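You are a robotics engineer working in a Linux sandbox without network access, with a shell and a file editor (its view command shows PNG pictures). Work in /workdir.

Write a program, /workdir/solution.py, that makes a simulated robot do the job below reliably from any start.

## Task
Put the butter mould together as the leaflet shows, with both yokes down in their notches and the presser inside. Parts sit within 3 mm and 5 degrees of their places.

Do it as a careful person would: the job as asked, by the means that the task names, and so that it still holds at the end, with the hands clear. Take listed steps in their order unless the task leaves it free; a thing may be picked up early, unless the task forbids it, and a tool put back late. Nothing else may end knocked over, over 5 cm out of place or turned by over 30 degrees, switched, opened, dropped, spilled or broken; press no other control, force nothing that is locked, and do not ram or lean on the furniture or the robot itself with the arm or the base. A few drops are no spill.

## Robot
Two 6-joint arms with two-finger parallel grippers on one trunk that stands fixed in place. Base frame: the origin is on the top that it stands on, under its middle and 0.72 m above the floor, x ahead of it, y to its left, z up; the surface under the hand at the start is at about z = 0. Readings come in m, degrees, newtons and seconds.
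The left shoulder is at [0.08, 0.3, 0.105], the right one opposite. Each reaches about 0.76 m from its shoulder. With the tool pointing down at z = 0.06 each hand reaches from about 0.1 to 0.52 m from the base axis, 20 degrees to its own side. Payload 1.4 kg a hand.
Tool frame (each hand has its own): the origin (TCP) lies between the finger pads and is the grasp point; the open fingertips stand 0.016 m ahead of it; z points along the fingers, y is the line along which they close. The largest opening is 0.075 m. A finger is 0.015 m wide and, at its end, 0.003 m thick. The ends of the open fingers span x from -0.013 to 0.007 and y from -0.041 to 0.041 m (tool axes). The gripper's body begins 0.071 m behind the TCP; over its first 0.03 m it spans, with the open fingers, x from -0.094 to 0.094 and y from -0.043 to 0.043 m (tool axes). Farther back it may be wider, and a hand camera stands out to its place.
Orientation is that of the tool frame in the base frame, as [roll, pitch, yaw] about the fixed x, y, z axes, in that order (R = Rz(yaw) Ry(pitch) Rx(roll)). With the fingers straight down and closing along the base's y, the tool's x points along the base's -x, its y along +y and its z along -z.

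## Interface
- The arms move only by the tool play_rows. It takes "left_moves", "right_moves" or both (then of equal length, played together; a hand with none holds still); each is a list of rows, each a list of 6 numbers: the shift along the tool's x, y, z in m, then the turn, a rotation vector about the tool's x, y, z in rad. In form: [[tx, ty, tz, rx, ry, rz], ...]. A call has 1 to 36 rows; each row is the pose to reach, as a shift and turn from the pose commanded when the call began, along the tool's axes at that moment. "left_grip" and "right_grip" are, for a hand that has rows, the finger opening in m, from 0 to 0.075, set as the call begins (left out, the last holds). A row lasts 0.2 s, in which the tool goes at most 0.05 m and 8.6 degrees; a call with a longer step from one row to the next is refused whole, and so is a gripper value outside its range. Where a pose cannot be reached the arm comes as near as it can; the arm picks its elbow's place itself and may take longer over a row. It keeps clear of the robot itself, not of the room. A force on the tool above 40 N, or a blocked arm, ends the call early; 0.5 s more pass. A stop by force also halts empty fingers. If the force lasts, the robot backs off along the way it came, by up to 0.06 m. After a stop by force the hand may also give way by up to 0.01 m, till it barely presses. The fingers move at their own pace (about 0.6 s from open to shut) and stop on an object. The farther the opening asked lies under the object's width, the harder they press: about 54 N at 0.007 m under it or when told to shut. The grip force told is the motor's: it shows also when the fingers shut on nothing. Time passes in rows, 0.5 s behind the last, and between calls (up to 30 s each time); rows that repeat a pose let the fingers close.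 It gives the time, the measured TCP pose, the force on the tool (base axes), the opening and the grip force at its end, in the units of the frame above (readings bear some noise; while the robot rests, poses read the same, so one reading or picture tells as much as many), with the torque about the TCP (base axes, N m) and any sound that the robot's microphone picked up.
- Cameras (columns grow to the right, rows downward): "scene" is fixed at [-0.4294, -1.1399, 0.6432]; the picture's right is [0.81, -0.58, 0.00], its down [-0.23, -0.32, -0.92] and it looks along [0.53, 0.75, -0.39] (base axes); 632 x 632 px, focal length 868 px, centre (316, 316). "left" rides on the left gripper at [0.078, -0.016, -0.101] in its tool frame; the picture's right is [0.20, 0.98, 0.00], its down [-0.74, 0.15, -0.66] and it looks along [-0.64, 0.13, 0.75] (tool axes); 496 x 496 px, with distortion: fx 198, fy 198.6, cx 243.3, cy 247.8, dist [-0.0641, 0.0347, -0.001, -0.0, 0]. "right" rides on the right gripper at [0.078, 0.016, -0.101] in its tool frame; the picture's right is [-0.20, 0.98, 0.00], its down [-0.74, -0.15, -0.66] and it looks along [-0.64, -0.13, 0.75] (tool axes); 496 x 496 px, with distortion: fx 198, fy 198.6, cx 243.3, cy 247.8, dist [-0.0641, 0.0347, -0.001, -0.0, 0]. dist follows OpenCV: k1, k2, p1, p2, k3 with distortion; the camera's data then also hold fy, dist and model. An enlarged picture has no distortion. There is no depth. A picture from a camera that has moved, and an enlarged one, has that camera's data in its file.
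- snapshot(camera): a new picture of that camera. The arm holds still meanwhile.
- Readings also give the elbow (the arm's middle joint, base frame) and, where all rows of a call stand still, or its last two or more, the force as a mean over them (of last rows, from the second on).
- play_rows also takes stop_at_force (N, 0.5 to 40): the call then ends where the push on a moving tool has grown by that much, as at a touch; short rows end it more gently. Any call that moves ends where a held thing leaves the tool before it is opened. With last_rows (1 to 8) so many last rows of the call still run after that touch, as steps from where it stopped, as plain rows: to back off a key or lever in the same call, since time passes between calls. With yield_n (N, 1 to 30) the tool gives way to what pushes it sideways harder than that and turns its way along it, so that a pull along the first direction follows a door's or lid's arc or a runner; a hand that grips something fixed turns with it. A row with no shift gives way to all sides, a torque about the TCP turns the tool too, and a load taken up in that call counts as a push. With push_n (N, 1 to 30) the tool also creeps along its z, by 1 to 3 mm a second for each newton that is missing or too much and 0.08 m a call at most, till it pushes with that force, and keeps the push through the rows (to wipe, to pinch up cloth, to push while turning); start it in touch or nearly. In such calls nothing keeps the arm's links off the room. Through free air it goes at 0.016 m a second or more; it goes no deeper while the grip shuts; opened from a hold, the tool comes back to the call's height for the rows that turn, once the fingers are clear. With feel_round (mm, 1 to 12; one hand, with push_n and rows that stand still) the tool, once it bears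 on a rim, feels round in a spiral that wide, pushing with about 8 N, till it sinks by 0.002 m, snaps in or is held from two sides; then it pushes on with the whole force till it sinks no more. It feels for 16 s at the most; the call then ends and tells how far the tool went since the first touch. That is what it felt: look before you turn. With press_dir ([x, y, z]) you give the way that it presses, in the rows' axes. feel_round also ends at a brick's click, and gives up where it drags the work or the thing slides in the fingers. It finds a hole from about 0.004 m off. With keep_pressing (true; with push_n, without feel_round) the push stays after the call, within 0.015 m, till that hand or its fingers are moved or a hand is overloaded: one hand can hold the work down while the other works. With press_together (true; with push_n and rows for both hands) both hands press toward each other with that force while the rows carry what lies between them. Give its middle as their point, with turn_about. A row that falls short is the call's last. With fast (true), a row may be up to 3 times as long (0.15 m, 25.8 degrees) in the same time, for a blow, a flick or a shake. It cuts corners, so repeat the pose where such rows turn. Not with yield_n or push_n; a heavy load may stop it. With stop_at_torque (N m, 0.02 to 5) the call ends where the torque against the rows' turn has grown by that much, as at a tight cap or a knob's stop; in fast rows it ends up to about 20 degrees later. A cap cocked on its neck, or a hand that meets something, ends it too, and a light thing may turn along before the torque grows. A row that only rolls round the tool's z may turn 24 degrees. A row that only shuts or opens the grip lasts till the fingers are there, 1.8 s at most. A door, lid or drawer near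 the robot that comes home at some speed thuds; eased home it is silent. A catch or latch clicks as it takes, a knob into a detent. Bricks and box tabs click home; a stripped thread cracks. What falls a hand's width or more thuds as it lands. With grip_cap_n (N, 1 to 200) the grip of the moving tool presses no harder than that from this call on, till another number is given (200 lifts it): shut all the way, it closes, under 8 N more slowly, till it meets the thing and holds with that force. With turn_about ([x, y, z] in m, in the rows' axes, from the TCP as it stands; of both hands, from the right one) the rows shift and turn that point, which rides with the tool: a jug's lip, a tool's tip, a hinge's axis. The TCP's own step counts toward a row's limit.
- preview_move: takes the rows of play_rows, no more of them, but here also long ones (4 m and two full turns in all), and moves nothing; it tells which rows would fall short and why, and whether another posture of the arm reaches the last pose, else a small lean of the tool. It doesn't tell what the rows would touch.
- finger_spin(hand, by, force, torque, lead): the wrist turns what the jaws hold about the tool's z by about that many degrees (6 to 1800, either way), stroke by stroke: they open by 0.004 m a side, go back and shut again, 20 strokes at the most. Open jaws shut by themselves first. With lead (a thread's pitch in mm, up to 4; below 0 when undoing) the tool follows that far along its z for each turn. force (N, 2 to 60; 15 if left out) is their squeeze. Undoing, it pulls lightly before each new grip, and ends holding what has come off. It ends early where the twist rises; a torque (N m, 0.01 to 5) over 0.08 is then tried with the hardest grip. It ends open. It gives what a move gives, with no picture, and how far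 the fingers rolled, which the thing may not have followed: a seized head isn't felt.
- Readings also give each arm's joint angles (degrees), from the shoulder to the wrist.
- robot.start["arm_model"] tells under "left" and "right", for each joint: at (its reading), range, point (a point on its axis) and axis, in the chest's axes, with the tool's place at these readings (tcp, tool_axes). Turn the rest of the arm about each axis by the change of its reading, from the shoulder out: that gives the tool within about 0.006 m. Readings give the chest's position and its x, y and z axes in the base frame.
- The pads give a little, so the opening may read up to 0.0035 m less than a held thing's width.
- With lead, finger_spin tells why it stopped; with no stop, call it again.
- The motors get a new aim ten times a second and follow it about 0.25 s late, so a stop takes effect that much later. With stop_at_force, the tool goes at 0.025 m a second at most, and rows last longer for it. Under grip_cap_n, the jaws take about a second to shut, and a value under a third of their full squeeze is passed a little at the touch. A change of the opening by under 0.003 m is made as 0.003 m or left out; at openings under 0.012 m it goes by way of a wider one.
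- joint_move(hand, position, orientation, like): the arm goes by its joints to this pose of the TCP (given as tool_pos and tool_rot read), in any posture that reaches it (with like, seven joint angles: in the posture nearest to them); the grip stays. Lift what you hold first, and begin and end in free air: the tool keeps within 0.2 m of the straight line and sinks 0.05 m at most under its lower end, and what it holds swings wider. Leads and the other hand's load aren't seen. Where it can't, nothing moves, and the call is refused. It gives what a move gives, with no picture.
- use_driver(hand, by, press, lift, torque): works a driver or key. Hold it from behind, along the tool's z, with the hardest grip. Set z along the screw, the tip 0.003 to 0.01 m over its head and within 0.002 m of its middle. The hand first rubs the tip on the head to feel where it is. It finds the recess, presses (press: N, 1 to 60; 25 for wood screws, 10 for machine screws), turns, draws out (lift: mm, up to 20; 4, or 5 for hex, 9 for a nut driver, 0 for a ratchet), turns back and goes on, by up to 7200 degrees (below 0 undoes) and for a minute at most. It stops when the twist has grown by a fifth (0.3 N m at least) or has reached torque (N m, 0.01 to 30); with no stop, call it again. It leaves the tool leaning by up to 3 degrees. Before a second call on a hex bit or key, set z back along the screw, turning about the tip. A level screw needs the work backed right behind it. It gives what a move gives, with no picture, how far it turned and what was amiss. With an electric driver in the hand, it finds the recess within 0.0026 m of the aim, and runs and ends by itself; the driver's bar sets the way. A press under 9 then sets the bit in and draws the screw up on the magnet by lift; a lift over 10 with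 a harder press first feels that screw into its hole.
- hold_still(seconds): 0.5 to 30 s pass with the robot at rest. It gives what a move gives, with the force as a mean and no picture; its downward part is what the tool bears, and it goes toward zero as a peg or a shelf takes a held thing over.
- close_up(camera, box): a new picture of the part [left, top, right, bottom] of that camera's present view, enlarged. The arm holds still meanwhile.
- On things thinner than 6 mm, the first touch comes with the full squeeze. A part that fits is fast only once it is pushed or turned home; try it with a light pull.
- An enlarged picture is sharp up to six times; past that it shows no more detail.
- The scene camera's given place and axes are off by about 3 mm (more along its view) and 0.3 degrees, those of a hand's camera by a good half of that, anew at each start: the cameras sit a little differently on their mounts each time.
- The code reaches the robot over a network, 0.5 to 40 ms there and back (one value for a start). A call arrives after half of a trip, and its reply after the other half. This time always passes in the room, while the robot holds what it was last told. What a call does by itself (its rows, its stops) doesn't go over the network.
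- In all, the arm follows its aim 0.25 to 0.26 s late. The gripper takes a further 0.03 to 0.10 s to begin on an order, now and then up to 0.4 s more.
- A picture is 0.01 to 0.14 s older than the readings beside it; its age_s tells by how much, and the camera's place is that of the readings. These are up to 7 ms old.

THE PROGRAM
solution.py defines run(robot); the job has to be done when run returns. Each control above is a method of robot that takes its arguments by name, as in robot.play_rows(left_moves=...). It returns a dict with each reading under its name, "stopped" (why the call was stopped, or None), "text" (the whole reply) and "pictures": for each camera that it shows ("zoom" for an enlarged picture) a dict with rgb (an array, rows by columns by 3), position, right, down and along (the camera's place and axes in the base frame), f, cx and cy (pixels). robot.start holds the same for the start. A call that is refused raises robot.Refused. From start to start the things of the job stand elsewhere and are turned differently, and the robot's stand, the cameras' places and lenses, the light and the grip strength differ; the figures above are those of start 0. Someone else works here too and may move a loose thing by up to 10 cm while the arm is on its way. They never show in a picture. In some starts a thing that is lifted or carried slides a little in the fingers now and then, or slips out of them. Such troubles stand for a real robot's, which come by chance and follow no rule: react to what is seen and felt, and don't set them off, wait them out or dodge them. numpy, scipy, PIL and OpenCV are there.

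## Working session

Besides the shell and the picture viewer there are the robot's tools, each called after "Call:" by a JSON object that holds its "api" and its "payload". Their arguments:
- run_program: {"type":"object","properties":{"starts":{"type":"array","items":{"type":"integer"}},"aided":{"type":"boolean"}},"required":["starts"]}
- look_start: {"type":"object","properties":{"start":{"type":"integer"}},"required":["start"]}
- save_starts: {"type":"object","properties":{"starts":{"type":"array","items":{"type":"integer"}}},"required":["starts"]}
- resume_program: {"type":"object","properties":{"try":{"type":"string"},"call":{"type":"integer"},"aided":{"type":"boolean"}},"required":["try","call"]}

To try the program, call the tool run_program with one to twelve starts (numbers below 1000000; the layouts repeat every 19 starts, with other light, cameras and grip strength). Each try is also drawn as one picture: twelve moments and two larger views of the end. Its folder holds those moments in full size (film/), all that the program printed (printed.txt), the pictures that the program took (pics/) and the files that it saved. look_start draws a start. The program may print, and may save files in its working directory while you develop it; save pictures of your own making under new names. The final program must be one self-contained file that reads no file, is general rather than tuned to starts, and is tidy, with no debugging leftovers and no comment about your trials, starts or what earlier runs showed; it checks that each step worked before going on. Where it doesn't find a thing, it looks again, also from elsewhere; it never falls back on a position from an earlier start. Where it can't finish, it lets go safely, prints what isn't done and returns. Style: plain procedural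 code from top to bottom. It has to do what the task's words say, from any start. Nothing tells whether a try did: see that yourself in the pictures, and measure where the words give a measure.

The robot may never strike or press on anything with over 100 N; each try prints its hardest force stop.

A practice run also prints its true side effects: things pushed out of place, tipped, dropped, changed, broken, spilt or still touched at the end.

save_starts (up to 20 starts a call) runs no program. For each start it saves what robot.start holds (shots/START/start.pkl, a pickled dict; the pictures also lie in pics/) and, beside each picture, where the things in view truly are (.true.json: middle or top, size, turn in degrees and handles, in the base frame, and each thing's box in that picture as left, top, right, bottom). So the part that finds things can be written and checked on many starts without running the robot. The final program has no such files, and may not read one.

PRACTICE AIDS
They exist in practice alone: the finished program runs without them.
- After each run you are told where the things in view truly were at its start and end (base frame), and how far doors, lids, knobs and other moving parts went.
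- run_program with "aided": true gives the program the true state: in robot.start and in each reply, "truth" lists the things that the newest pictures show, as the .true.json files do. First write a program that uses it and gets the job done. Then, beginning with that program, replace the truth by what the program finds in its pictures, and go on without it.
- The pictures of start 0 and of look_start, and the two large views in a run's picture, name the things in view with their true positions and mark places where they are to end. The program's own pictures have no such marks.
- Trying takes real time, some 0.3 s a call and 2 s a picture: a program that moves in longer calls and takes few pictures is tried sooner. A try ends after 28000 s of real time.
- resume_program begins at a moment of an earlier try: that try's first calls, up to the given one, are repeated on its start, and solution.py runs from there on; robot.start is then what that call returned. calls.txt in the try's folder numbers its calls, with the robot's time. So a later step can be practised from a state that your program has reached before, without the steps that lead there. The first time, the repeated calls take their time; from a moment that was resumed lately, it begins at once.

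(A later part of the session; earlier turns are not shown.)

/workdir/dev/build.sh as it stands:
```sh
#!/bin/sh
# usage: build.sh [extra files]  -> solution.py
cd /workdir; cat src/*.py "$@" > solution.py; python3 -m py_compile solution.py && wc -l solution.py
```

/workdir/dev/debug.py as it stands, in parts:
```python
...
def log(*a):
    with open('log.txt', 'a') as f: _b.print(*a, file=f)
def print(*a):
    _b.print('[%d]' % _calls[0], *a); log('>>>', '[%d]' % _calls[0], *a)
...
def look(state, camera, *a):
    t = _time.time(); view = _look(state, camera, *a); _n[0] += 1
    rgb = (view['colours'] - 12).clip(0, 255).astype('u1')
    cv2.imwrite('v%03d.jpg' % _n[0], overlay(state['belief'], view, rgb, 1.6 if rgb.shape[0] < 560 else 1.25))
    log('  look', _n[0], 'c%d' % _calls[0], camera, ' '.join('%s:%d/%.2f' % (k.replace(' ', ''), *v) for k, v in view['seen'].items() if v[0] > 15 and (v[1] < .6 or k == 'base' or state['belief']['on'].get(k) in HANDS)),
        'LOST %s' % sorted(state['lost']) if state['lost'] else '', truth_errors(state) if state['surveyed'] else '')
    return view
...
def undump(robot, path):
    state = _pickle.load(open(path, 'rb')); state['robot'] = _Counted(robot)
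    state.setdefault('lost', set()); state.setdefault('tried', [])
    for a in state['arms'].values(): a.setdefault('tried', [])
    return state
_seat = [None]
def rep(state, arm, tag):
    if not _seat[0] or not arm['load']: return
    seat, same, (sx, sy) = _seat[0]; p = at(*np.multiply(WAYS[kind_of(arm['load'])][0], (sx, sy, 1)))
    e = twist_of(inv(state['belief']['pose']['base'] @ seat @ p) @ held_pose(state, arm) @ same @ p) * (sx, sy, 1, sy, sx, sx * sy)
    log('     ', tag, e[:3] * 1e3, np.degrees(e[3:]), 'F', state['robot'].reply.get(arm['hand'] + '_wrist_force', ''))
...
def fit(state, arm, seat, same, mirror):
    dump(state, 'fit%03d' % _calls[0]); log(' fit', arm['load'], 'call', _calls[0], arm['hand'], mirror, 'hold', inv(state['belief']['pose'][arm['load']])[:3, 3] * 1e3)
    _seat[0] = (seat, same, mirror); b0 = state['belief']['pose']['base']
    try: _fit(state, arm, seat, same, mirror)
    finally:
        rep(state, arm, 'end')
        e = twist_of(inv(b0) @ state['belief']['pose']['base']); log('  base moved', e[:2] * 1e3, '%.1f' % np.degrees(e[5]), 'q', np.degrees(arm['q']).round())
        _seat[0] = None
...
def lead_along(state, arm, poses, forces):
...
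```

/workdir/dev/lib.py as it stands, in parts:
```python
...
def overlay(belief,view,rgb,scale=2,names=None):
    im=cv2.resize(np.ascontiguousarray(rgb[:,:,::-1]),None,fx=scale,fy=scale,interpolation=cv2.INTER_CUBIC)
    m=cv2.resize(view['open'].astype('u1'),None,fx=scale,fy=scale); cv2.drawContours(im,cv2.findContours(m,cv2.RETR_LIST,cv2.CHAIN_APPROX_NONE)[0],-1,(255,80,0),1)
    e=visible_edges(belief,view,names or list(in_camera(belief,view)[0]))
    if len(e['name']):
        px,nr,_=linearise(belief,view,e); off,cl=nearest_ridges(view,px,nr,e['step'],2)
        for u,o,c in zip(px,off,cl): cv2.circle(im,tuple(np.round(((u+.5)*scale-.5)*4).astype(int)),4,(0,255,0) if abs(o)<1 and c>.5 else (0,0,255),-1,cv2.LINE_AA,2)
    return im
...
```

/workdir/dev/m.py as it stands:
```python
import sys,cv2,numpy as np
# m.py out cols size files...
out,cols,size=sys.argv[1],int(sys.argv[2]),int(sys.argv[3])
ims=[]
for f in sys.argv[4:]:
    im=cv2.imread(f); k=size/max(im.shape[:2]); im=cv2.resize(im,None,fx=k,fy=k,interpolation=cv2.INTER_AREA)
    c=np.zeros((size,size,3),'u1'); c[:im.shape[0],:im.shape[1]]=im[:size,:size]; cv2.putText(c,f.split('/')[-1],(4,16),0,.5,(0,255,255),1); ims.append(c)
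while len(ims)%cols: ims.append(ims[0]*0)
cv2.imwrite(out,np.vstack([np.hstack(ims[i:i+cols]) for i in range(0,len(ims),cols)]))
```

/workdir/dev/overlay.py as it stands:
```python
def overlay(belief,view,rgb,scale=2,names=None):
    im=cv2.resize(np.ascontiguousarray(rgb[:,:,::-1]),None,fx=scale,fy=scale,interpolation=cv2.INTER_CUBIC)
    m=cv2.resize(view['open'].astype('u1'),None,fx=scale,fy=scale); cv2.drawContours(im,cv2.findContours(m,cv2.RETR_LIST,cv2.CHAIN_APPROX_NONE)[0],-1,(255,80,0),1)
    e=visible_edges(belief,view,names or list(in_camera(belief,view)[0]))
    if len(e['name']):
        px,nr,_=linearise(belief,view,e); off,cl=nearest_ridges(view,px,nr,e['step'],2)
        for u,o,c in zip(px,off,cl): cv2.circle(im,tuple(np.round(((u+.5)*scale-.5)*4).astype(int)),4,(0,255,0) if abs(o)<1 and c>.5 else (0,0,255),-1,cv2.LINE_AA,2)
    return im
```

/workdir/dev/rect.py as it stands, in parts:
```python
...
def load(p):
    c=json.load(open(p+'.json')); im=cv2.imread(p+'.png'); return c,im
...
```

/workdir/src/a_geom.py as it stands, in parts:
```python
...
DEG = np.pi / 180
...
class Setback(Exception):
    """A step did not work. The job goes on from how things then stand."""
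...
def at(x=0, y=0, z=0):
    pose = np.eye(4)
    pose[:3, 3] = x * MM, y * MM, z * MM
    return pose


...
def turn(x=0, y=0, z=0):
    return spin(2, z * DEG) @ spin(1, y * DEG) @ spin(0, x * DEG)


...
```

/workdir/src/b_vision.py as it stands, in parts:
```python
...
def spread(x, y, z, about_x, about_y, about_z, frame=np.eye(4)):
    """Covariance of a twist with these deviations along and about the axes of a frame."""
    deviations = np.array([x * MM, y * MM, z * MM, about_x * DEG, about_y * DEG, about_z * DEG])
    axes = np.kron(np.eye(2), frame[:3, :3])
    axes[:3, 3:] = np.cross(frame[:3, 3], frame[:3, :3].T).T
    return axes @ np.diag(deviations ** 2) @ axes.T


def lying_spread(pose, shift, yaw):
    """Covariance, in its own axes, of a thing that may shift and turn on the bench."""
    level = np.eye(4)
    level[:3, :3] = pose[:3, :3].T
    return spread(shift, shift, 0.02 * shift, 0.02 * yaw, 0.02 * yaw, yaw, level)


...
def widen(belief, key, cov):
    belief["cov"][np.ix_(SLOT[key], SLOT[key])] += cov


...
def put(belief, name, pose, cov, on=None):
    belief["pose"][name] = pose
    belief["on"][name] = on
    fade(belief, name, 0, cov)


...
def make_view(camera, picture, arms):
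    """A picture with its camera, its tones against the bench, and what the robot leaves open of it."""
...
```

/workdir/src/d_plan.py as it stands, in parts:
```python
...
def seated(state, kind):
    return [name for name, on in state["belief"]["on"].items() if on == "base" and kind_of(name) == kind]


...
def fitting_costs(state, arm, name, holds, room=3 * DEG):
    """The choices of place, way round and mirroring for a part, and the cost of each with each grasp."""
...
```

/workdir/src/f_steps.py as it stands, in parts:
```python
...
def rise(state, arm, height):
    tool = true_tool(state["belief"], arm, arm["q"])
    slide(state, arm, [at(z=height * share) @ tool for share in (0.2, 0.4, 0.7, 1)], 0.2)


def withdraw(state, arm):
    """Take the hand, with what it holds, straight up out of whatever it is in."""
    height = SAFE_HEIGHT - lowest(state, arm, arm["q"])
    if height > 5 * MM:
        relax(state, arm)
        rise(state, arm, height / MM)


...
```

```bash
cd /workdir; python3 dev/m.py dev/a.png 3 640 runs/012_start2/v00[1-6].jpg; cut -c1-170 runs/012_start2/log.txt | tail -n +91 | grep -v "led \[" | head -70
```

```text
      end [-2.1 -1.   3.4] [-0.8  1.   0.1] F 
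  base moved [0.1 0.2] -0.6 q [ 25. -21. 134.  59.  23.  73.]
>>> [91] setback end 1 did not go home [-0.5  0.9  0.4]
 fit end 1 call 93 right (1, 1) hold [-0.9 -2.  48.6]
  look 38 c95 right base:187/0.95 end1:38/0.58   ERR end1[-1  1  4]
  look 39 c96 scene base:294/0.89 end1:62/0.84  
  look 40 c98 right base:185/0.96 end1:39/0.69  
      hover [-4.6  4.8 87.3] [-0.5  0.4 45.7] F [-1.5, -0.3, -0.6]
  look 41 c102 right base:240/0.93 end1:21/0.81   ERR end1[ 2 -2  0]
  look 42 c103 scene base:247/0.77   ERR end1[ 2 -2  0]
      splay -0.1
  look 43 c109 right base:163/0.83  
  look 44 c110 scene base:214/0.70 side2:108/0.58   ERR end1[ 2 -2 -1]
      end [ 1.1 -0.1 -0.4] [ 0.5 -0.1 -0.2] F 
  base moved [ 0.1 -0. ] -0.0 q [ 33.   5. 112.  57.  23.  80.]
>>> [110] ok [0.3 0.  0.5]
 fit end 1 call 112 right (-1, 1) hold [-0.7 -2.  52.7]
  look 45 c115 right base:108/0.89 end1:46/0.78   ERR end1[ 1  1 -5] yoke2[4 4 0]
  look 46 c116 scene base:300/0.77 end1:49/0.69   ERR end1[ 1 -3 -2]
  look 47 c118 right base:103/0.92 end1:35/0.80   ERR end1[1 3 7]
  look 48 c120 right base:117/0.95 end1:35/0.69   ERR end1[1 4 8]
  look 49 c122 right base:115/0.97 end1:34/0.71   ERR end1[1 3 9]
      hover [-4.5  3.4 86.6] [-0.6  1.2 45.9] F 
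  look 50 c125 right base:204/0.86 siderack:95/0.52 end1:20/0.85   ERR side1-tilt6 end1[-1  1  4] yoke2[4 5 0]
  look 51 c126 scene base:267/0.88 end1:29/0.52   ERR side1-tilt6 end1[ 1 -1  5]
      splay 6.1
  look 52 c128 right base:141/0.90 siderack:109/0.45 end1:18/0.78   ERR end1[ 1 -3  4]
  look 53 c129 scene base:236/0.83 end1:29/0.69   ERR end1[ 3 -5  8]
      splay 1.3
  look 54 c135 right base:123/0.97   ERR end1[ 2 -4  5] yoke2[5 4 0]
  look 55 c136 scene base:216/0.83 end1:17/0.35   ERR end1[ 2 -4  6]
      end [-1.5 -0.9 21.8] [-1.1  0.4  2.5] F 
  base moved [-0.7 -0.5] 0.0 q [  20.   12.  102.   76.  -28. -114.]
>>> [136] setback end 1 did not go home [-0.7 -0.2 -0.5]
 fit end 1 call 138 right (1, 1) hold [ 3.2 -2.4 44.8]
  look 56 c141 right base:240/0.91 end1:37/0.73   ERR end1[-6  0  4]
  look 57 c142 scene base:289/0.96 end1:56/0.89  
  look 58 c145 right base:243/0.90 end1:38/0.82   ERR end1[3 0 0]
      hover [-3.6  4.6 87.4] [-0.6 -0.1 44.8] F [-1.8, -0.3, -0.6]
  look 59 c149 right base:81/0.99 end1:17/0.82   ERR end1[ 1 -1 -3] side2-tilt4
  look 60 c150 scene base:201/0.95   ERR end1[ 1 -1  2] side2-tilt4
      splay 2.9
  look 61 c152 right base:102/0.91   ERR end1[1 0 3]
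  look 62 c153 scene base:221/0.77   ERR end1[0 0 4]
      splay 0.6
  look 63 c159 right base:124/0.97   ERR end1[-1 -1  3]
  look 64 c160 scene base:187/0.88   ERR end1[ 0 -1  3]
      end [-1.8 -0.7  2.6] [-0.7  0.3  0.3] F 
  base moved [7.4 0.2] -2.4 q [ 40. -18. 135.  61.  38.  90.]
>>> [160] ok [ 0.6  0.1 -0.3]
 fit end 1 call 162 right (1, 1) hold [-1.5 -1.8 46.6]
  look 65 c164 right base:121/0.93 end1:38/0.84  
  look 66 c165 scene base:282/0.90 end1:51/0.92   ERR end1[ 1 -3 -1]
  look 67 c168 right base:124/0.91 end1:38/0.84   ERR end1[ 3 -1 -1]
      hover [-4.4  5.3 87.3] [ 0.4 -0.3 44.9] F 
  look 68 c171 right base:146/0.86   ERR end1[ 2 -3 -1] side2-tilt2
  look 69 c172 scene base:221/0.82   ERR end1[ 2 -4 -2] side2-tilt2
      splay 1.6
  look 70 c174 right base:147/0.83   ERR end1[ 2 -3 -1]
  look 71 c175 scene base:225/0.83   ERR end1[ 2 -3 -1]
      splay 1.0
  look 72 c181 right base:148/0.90   ERR side1[ 0 -3 -1] end1[ 1 -3 -2] yoke2[5 3 0]
  look 73 c182 scene base:181/0.81   ERR side1[ 0 -3 -1] end1[ 1 -4 -2]
      end [ 1.2 -0.5 -2.2] [0.3 0.2 0.2] F 
  base moved [ 0.1 -0. ] -0.1 q [ 41.   8. 111.  59.  37.  91.]
>>> [182] ok [-0.8 -0.4  0. ]
```

View /workdir/dev/a.png

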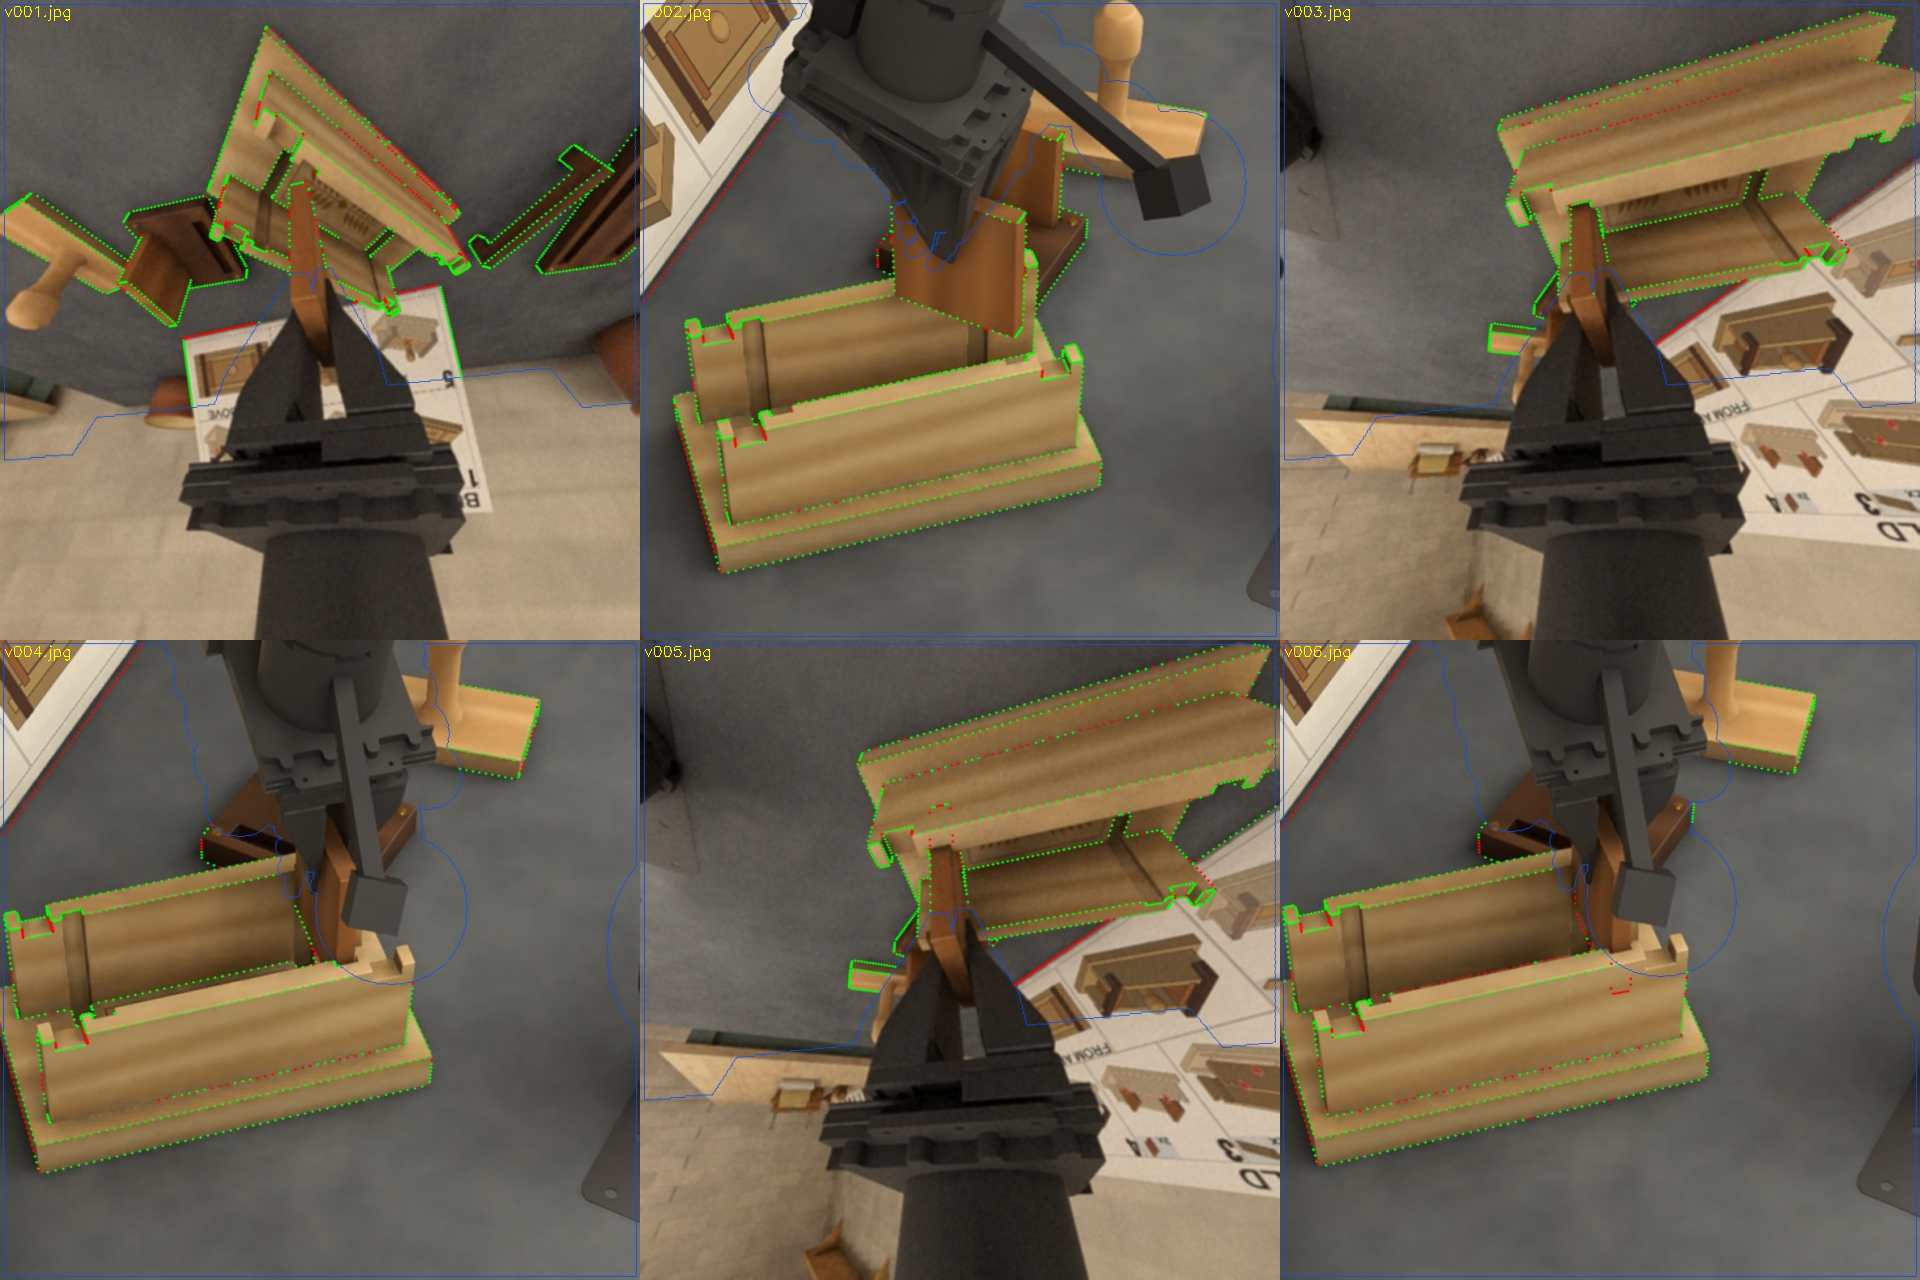

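```bash
cd /workdir; cat > dev/x_endtest.py <<'E'

def run(robot):
    global find_housings
    state = undump(robot, '/workdir/runs/011_start2/fit109.pkl'); arm = state['arms']['right']; name = arm['load']
    choices, costs = fitting_costs(state, arm, name, inv(state["belief"]["pose"][name])[None], 1 * DEG)
    held0 = state['belief']['pose'][name]
    def peek(tag):
        b = state['belief']
        widen(b, "base", lying_spread(b["pose"]["base"], 1, 1))
        for side in seated(state, "side"): widen(b, side, spread(0.3, 0.3, 0.3, 2, 0.1, 0.1))
        put(b, name, held0, spread(.1, .1, .1, .1, .1, .1), 'right')
        look(state, 'right'); rep(state, arm, tag)
        log('   leans', [round(state["belief"]["pose"][s][1, 2] * np.sign(state["belief"]["pose"][s][1, 3]) / DEG, 1) for s in seated(state, 'side')])
    def find_housings(state, arm, seat):
        peek('after way')
        if mode == 0:
            rise(state, arm, 35); peek('risen')
        else:
            hinge = at(33.4 * _seat[0][2][0]); 
            for a in (1, 2, 3, 2, 1, 0, -1, -2, -3, 0):
                s = _seat[0][0]; same = _seat[0][1]
                goal = state['belief']['pose']['base'] @ s @ at(z=52) @ hinge @ turn(z=a) @ inv(hinge) @ same
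                lead_along(state, arm, np.array([goal]), [0]); peek(a)
        raise Setback('x')
    for mode in (0, 1):
        try: fit(state, arm, *choices[costs[:, 0].argmin()])
        except Setback as s: pass
        withdraw(state, arm)
    log('held', Rotation.from_matrix(held0[:3,:3]).as_euler('xyz', degrees=True), held0[:3, 1] / DEG)
E
dev/build.sh dev/debug.py dev/x_endtest.py
```

```text
1705 solution.py
```

Call:
{"api": "resume_program", "payload": {"try": "011_start2", "call": 109, "aided": true}}

```text
start 2: the program ran to its end; ended at 240 s after 40 calls; force stops 0; side effects: bm end0 is still touched; picture: runs/013_start2/film.png
truly, at the start (base frame, m): carved mould base middle [0.299, -0.201, 0.011], turned -135.0 degrees; mould side middle [0.345, 0.118, 0.046], turned 0.0 degrees; mould end middle [0.325, -0.334, 0.046], turned -90.0 degrees; mould yoke middle [0.168, 0.181, 0.019], turned 124.0 degrees; mould side middle [0.345, 0.062, 0.046], turned 0.0 degrees; mould end middle [0.325, -0.386, 0.046], turned -90.0 degrees; mould yoke middle [0.349, -0.02, 0.019], turned -122.0 degrees; butter presser middle [0.303, -0.484, 0.05], turned -167.0 degrees; leaflet middle [0.58, -0.271, 0.133], turned -84.0 degrees; cream crock middle [0.685, 0.35, 0.075], turned -90.0 degrees; butter crock middle [0.695, -0.61, 0.045], turned -90.0 degrees
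truly, at the end (base frame, m): carved mould base middle [0.299, -0.198, 0.011], turned -135.0 degrees; mould side middle [0.327, -0.226, 0.05], turned -135.0 degrees; mould end middle [0.254, -0.237, 0.147], turned -136.0 degrees; mould yoke middle [0.168, 0.181, 0.019], turned 124.0 degrees; mould side middle [0.274, -0.172, 0.05], turned 45.0 degrees; mould end middle [0.325, -0.386, 0.046], turned -90.0 degrees; mould yoke middle [0.349, -0.02, 0.019], turned -122.0 degrees; butter presser middle [0.303, -0.484, 0.05], turned -167.0 degrees; leaflet middle [0.58, -0.271, 0.133], turned -84.0 degrees
```

```bash
cd /workdir; cut -c1-150 runs/013_start2/log.txt | grep -v " led "; sed -n 98,117p src/b_vision.py
```

```text
 fit end 1 call 0 right (1, 1) hold [ 0.2 -1.  54.8]
  look 1 c2 right base:317/0.68 end1:43/0.67  
  look 2 c3 scene base:287/0.88 end1:68/0.94  
  look 3 c5 right base:323/0.70 end1:45/0.69   ERR end1[ 2  0 -5]
  look 4 c7 right base:302/0.63 end1:45/0.71   ERR end1[ 2  0 -5]
      hover [-3.8  6.1 88.6] [-0.1 -0.2 45.1] F [-0.2, 0.1, -0.3]
  look 5 c10 right base:213/0.93 end1:28/0.93   ERR end1[-1  1 -4] side2-tilt6
      after way [ 8.5 -1.7 58.6] [-2.6 -8.4 -0.6] F 
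   leans [np.float64(-0.1), np.float64(5.5)]
  look 6 c12 right base:270/0.83 end1:42/0.60   ERR side2-tilt5
      risen [ 5.1  1.5 94.6] [-0.4 -4.  -0.5] F 
   leans [np.float64(-0.2), np.float64(4.9)]
      end [ 5.1  1.5 94.6] [-0.4 -4.  -0.5] F 
  base moved [0.6 0.2] -0.2 q [ 16. -17. 110.  78.  12.  62.]
 fit end 1 call 12 right (1, 1) hold [-0.2 -1.2 54.7]
  look 7 c14 right base:313/0.63 end1:42/0.64   ERR side2-tilt5
  look 8 c15 scene base:299/0.85 end1:69/0.88   ERR side2-tilt5
      hover [-4.3  4.7 87.2] [ 0.2  0.1 45.1] F [0.4, -0.7, -1.2]
  look 9 c18 right base:249/0.80 end1:27/0.93   ERR end1[ 0  0 -4] side2-tilt5
      after way [ 6.  -1.6 50.6] [-1.5 -3.9 -0.3] F 
   leans [np.float64(-0.4), np.float64(5.2)]
  look 10 c20 right base:246/0.91 end1:25/0.76   ERR side1-tilt2 end1[-1  1 -4] side2-tilt2
      1 [ 2.6 -0.8 51.4] [0.2 0.9 1. ] F 
   leans [np.float64(0.1), np.float64(4.3)]
  look 11 c22 right base:242/0.96 end1:24/0.75   ERR side1-tilt5 end1[ 0 -1 -2] yoke2[6 2 0]
      2 [-1.2 -1.  53.2] [ 0.3 -0.1  1. ] F 
   leans [np.float64(4.0), np.float64(0.1)]
  look 12 c24 right base:244/0.98 end1:23/0.74   ERR side1-tilt4 yoke2[6 2 0]
      3 [-1.1  0.7 52.6] [0.6 1.5 3.6] F 
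   leans [np.float64(3.5), np.float64(0.5)]
  look 13 c26 right base:241/0.94 end1:25/0.76   ERR side1-tilt4
      2 [-0.5  0.1 51.5] [0.2 0.4 2.8] F 
   leans [np.float64(2.8), np.float64(0.7)]
  look 14 c28 right base:247/0.94 end1:22/0.82   ERR side1-tilt3 end1[ 0  0 -3]
      1 [ 0.3 -0.9 51.6] [-1.  -1.3  0.8] F 
   leans [np.float64(2.6), np.float64(1.0)]
  look 15 c30 right base:245/0.96 end1:24/0.92   ERR side1-tilt3 end1[-1  1 -2] yoke2[6 2 0]
      0 [ 3.2 -1.9 52.4] [-1.1 -2.  -0.5] F 
   leans [np.float64(1.6), np.float64(1.6)]
  look 16 c32 right base:231/0.95 end1:25/0.80   ERR side1-tilt5 yoke2[6 2 0]
      -1 [-0.3 -1.5 51.5] [-1.  -0.5  0.1] F 
   leans [np.float64(3.4), np.float64(0.4)]
  look 17 c34 right base:214/0.98 end1:25/0.40   ERR side1-tilt6
      -2 [-2.6  0.6 51.7] [ 1.7  2.2 -1.7] F 
   leans [np.float64(4.7), np.float64(0.5)]
  look 18 c36 right base:216/0.97 end1:24/0.67   ERR side1-tilt6 end1[ 2 -1 -5] yoke2[5 3 0]
      -3 [-0.1 -2.1 49.8] [-3.1 -4.4 -1.4] F 
   leans [np.float64(4.8), np.float64(0.4)]
  look 19 c38 right base:228/0.88 end1:24/0.62   ERR side1-tilt6 side2-tilt2
      0 [ 2.9  0.7 52.6] [ 2.5  3.6 -0.9] F 
   leans [np.float64(4.6), np.float64(3.7)]
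      end [ 2.9  0.7 52.6] [ 2.5  3.6 -0.9] F 
  base moved [-0.1 -0.2] -0.0 q [ 25. -17. 118.  72.  22.  70.]
held [ 179.4  -15.9 -179.5] [-0.4 57.3  0.6]
def make_view(camera, picture, arms):
    """A picture with its camera, its tones against the bench, and what the robot leaves open of it."""
    colours = cv2.GaussianBlur(picture["rgb"].astype(np.float32), (0, 0), 0.7) + 12
    arm = arms.get(camera)
    view = {"camera": camera, "arms": copy.deepcopy(arms), "colours": colours, "given": camera_pose(picture),
            "f": picture["f"], "centre": np.array([picture["cx"], picture["cy"]]) - 0.5}
    hidden = np.zeros(colours.shape[:2], np.uint8)
    if arm:
        view["arms"][camera]["q"] = joints_for(arm, view["given"] @ inv(arm["mount"]))
        palm = corners([[-0.1, 0.021], [-0.058, 0.058], [-0.13, -0.066]])
        for points in fingers(arm["width"]) + [palm]:
            paint(hidden, view, moved(inv(arm["mount"]), points))
        rays = pixel_rays(view, np.indices(hidden.shape)[::-1].reshape(2, -1).T) @ arm["mount"][:3, :3].T
        hidden[(rays[:, 2] < -0.45 * rays[:, 0]).reshape(hidden.shape)] = 1
    for other in arms.values():
        if other is not arm:
            middles, radii = arm_balls(other, other["q"], other["width"])
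            middles = moved(inv(view["given"]), np.vstack([middles, other["foot"][:3, 3]]))
            for middle, radius in zip(middles, [*radii, 0.06]):
                if middle[2] > 0.1:
```

```bash
cd /workdir; cat >> dev/lib.py <<'E'
from PIL import Image
def load_look(run,n,offset=0):
    st,cam,call,truth=pickle.load(open('/workdir/runs/%s/u%03d.pkl'%(run,n),'rb'))
    fs=sorted(glob.glob('/workdir/runs/%s/pics/*_zoom.png'%run))
    f='/workdir/runs/%s/pics/%03d_zoom.png'%(run,call+offset)
    pic=json.load(open(f[:-4]+'.json')); pic['rgb']=np.array(Image.open(f).convert('RGB'))
    st.setdefault('lost',set())
    return st,cam,pic,truth
E
cat > dev/t1.py <<'E'
exec(open('/workdir/dev/lib.py').read())
ims=[]
for run,n in (('011_start2',33),('011_start2',34),('011_start2',24),('011_start2',25)):
    st,cam,pic,truth=load_look(run,n); v=make_view(cam,pic,st['arms'])
    im=overlay(st['belief'],v,pic['rgb'],4); print(pic['rgb'].shape,pic['f'])
    ims.append(im[0:1300,760:1240])
cv2.imwrite('dev/a.png',np.hstack(ims))
E
python3 dev/t1.py
```

```text
Traceback (most recent call last):
  File "/workdir/dev/t1.py", line 4, in <module>
    st,cam,pic,truth=load_look(run,n); v=make_view(cam,pic,st['arms'])
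                     ~~~~~~~~~^^^^^^^
  File "<string>", line 25, in load_look
FileNotFoundError: [Errno 2] No such file or directory: '/workdir/runs/011_start2/pics/109_zoom.json'
```

View /workdir/dev/a.png

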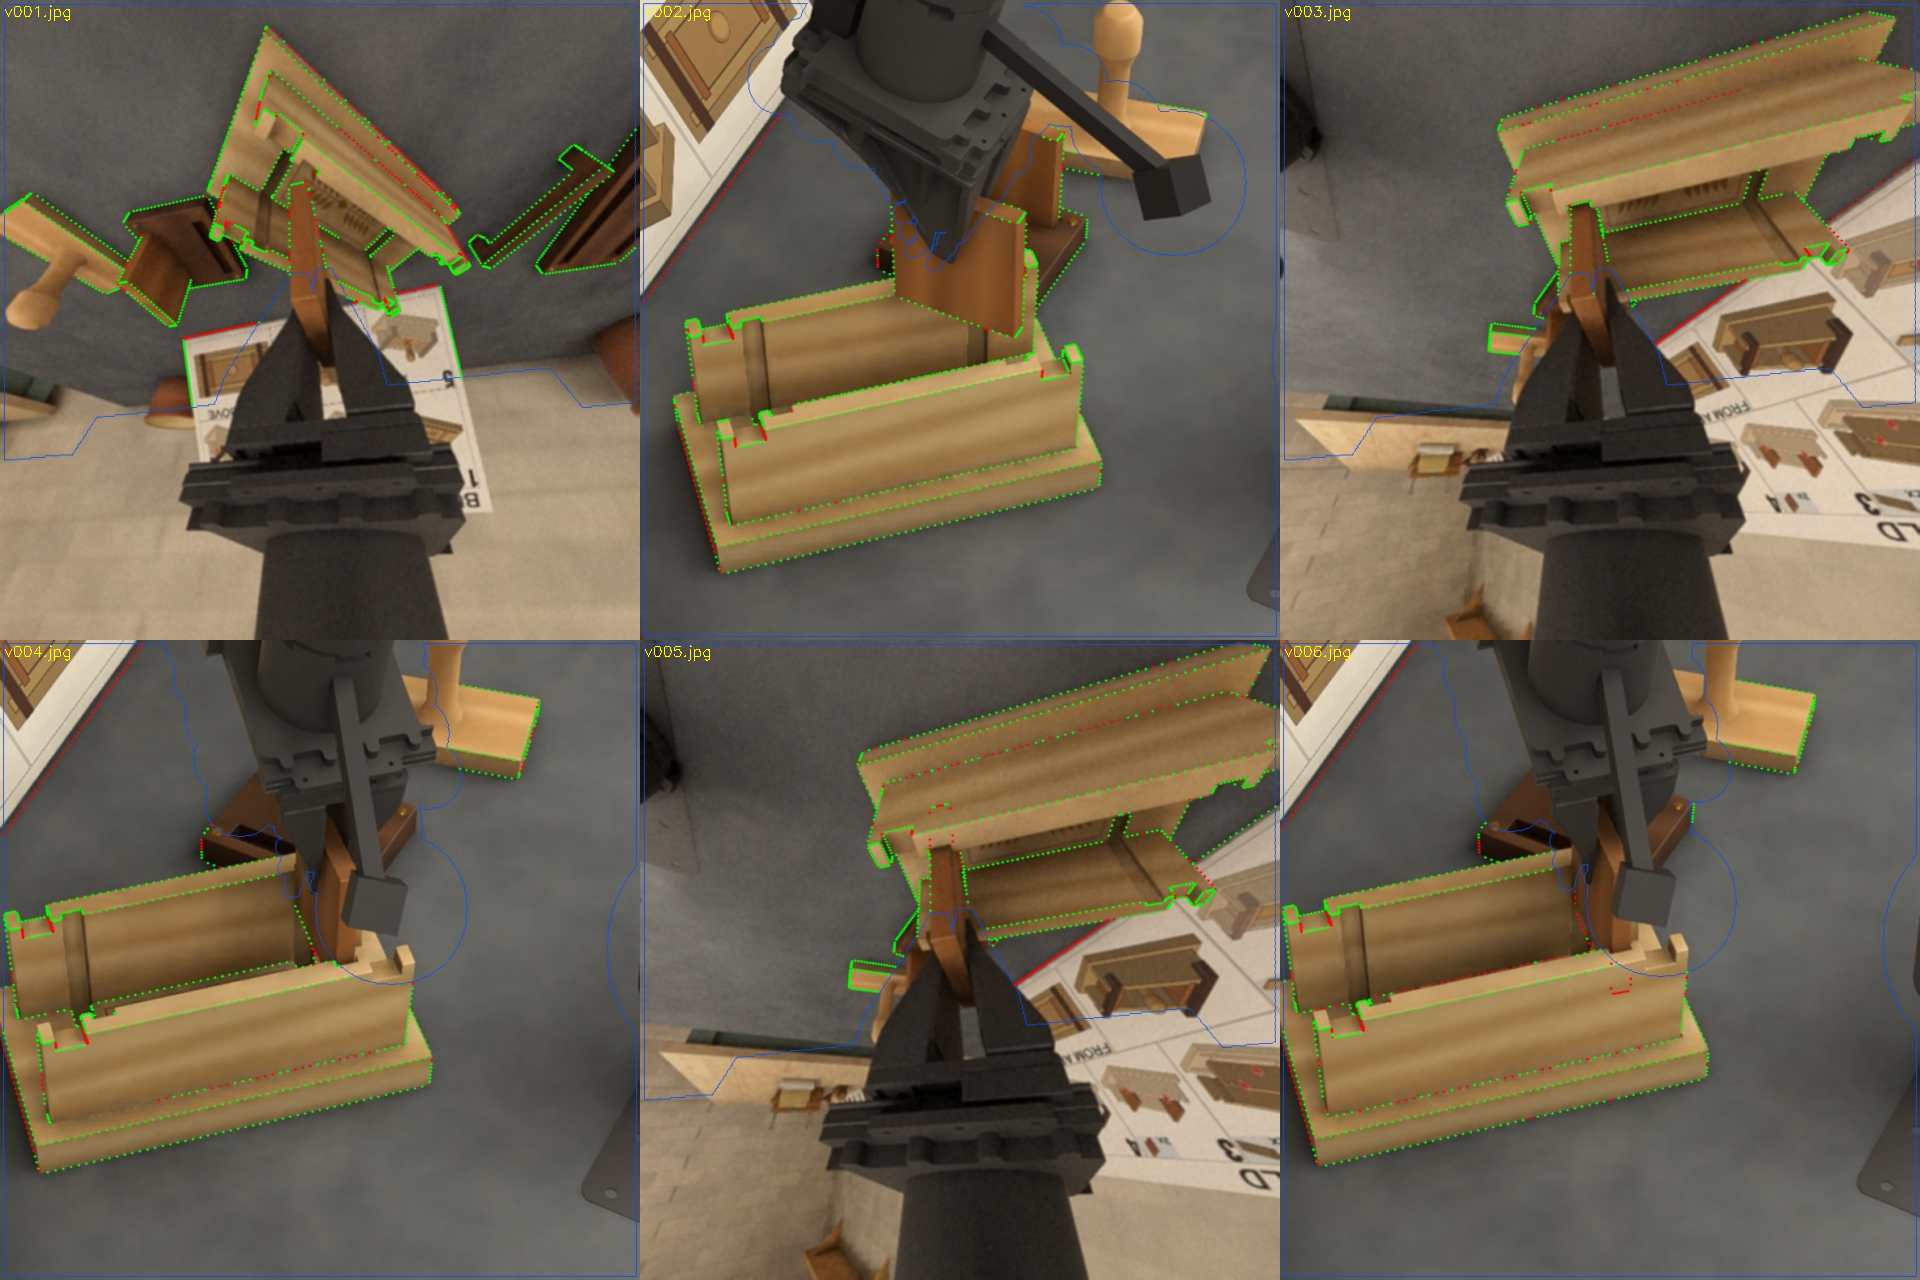

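```bash
cd /workdir; ls runs/011_start2/pics | grep json | sed -n '1,50p' | tr '\n' ' '; ls runs/011_start2/pics | wc -l; ls runs/012_start2/pics | head -8; du -sh runs; df -h . | tail -1
```

```text
000_left.json 000_right.json 000_scene.json 006_zoom.json 009_zoom.json 011_zoom.json 014_zoom.json 018_zoom.json 020_zoom.json 023_zoom.json 026_zoom.json 029_zoom.json 039_zoom.json 042_zoom.json 043_zoom.json 055_zoom.json 056_zoom.json 062_zoom.json 063_zoom.json 067_zoom.json 071_zoom.json 077_zoom.json 080_zoom.json 088_zoom.json 092_zoom.json 095_zoom.json 100_zoom.json 103_zoom.json 104_zoom.json 115_zoom.json 116_zoom.json 121_zoom.json 122_zoom.json 124_zoom.json 128_zoom.json 133_zoom.json 136_zoom.json 137_zoom.json 140_zoom.json 142_zoom.json 157_zoom.json 158_zoom.json 163_zoom.json 164_zoom.json 168_zoom.json 184_zoom.json 185_zoom.json 189_zoom.json 190_zoom.json 193_zoom.json 118
134_zoom.json
134_zoom.png
137_zoom.json
137_zoom.png
138_zoom.json
138_zoom.png
145_zoom.json
145_zoom.png
649M	runs
/dev/vda        252G  2.3G   79G   3% /
```

```bash
cd /workdir; python3 - <<'E'
s=open('dev/lib.py').read()
s=s.replace("f='/workdir/runs/%s/pics/%03d_zoom.png'%(run,call+offset)","f=sorted(fs,key=lambda x:int(os.path.basename(x).split('_')[0]))[n-1]")
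open('dev/lib.py','w').write(s)
E
python3 dev/t1.py
```

```text
(496, 496, 3) 195.4
(496, 496, 3) 195.4
(496, 496, 3) 195.4
(496, 496, 3) 195.4
```

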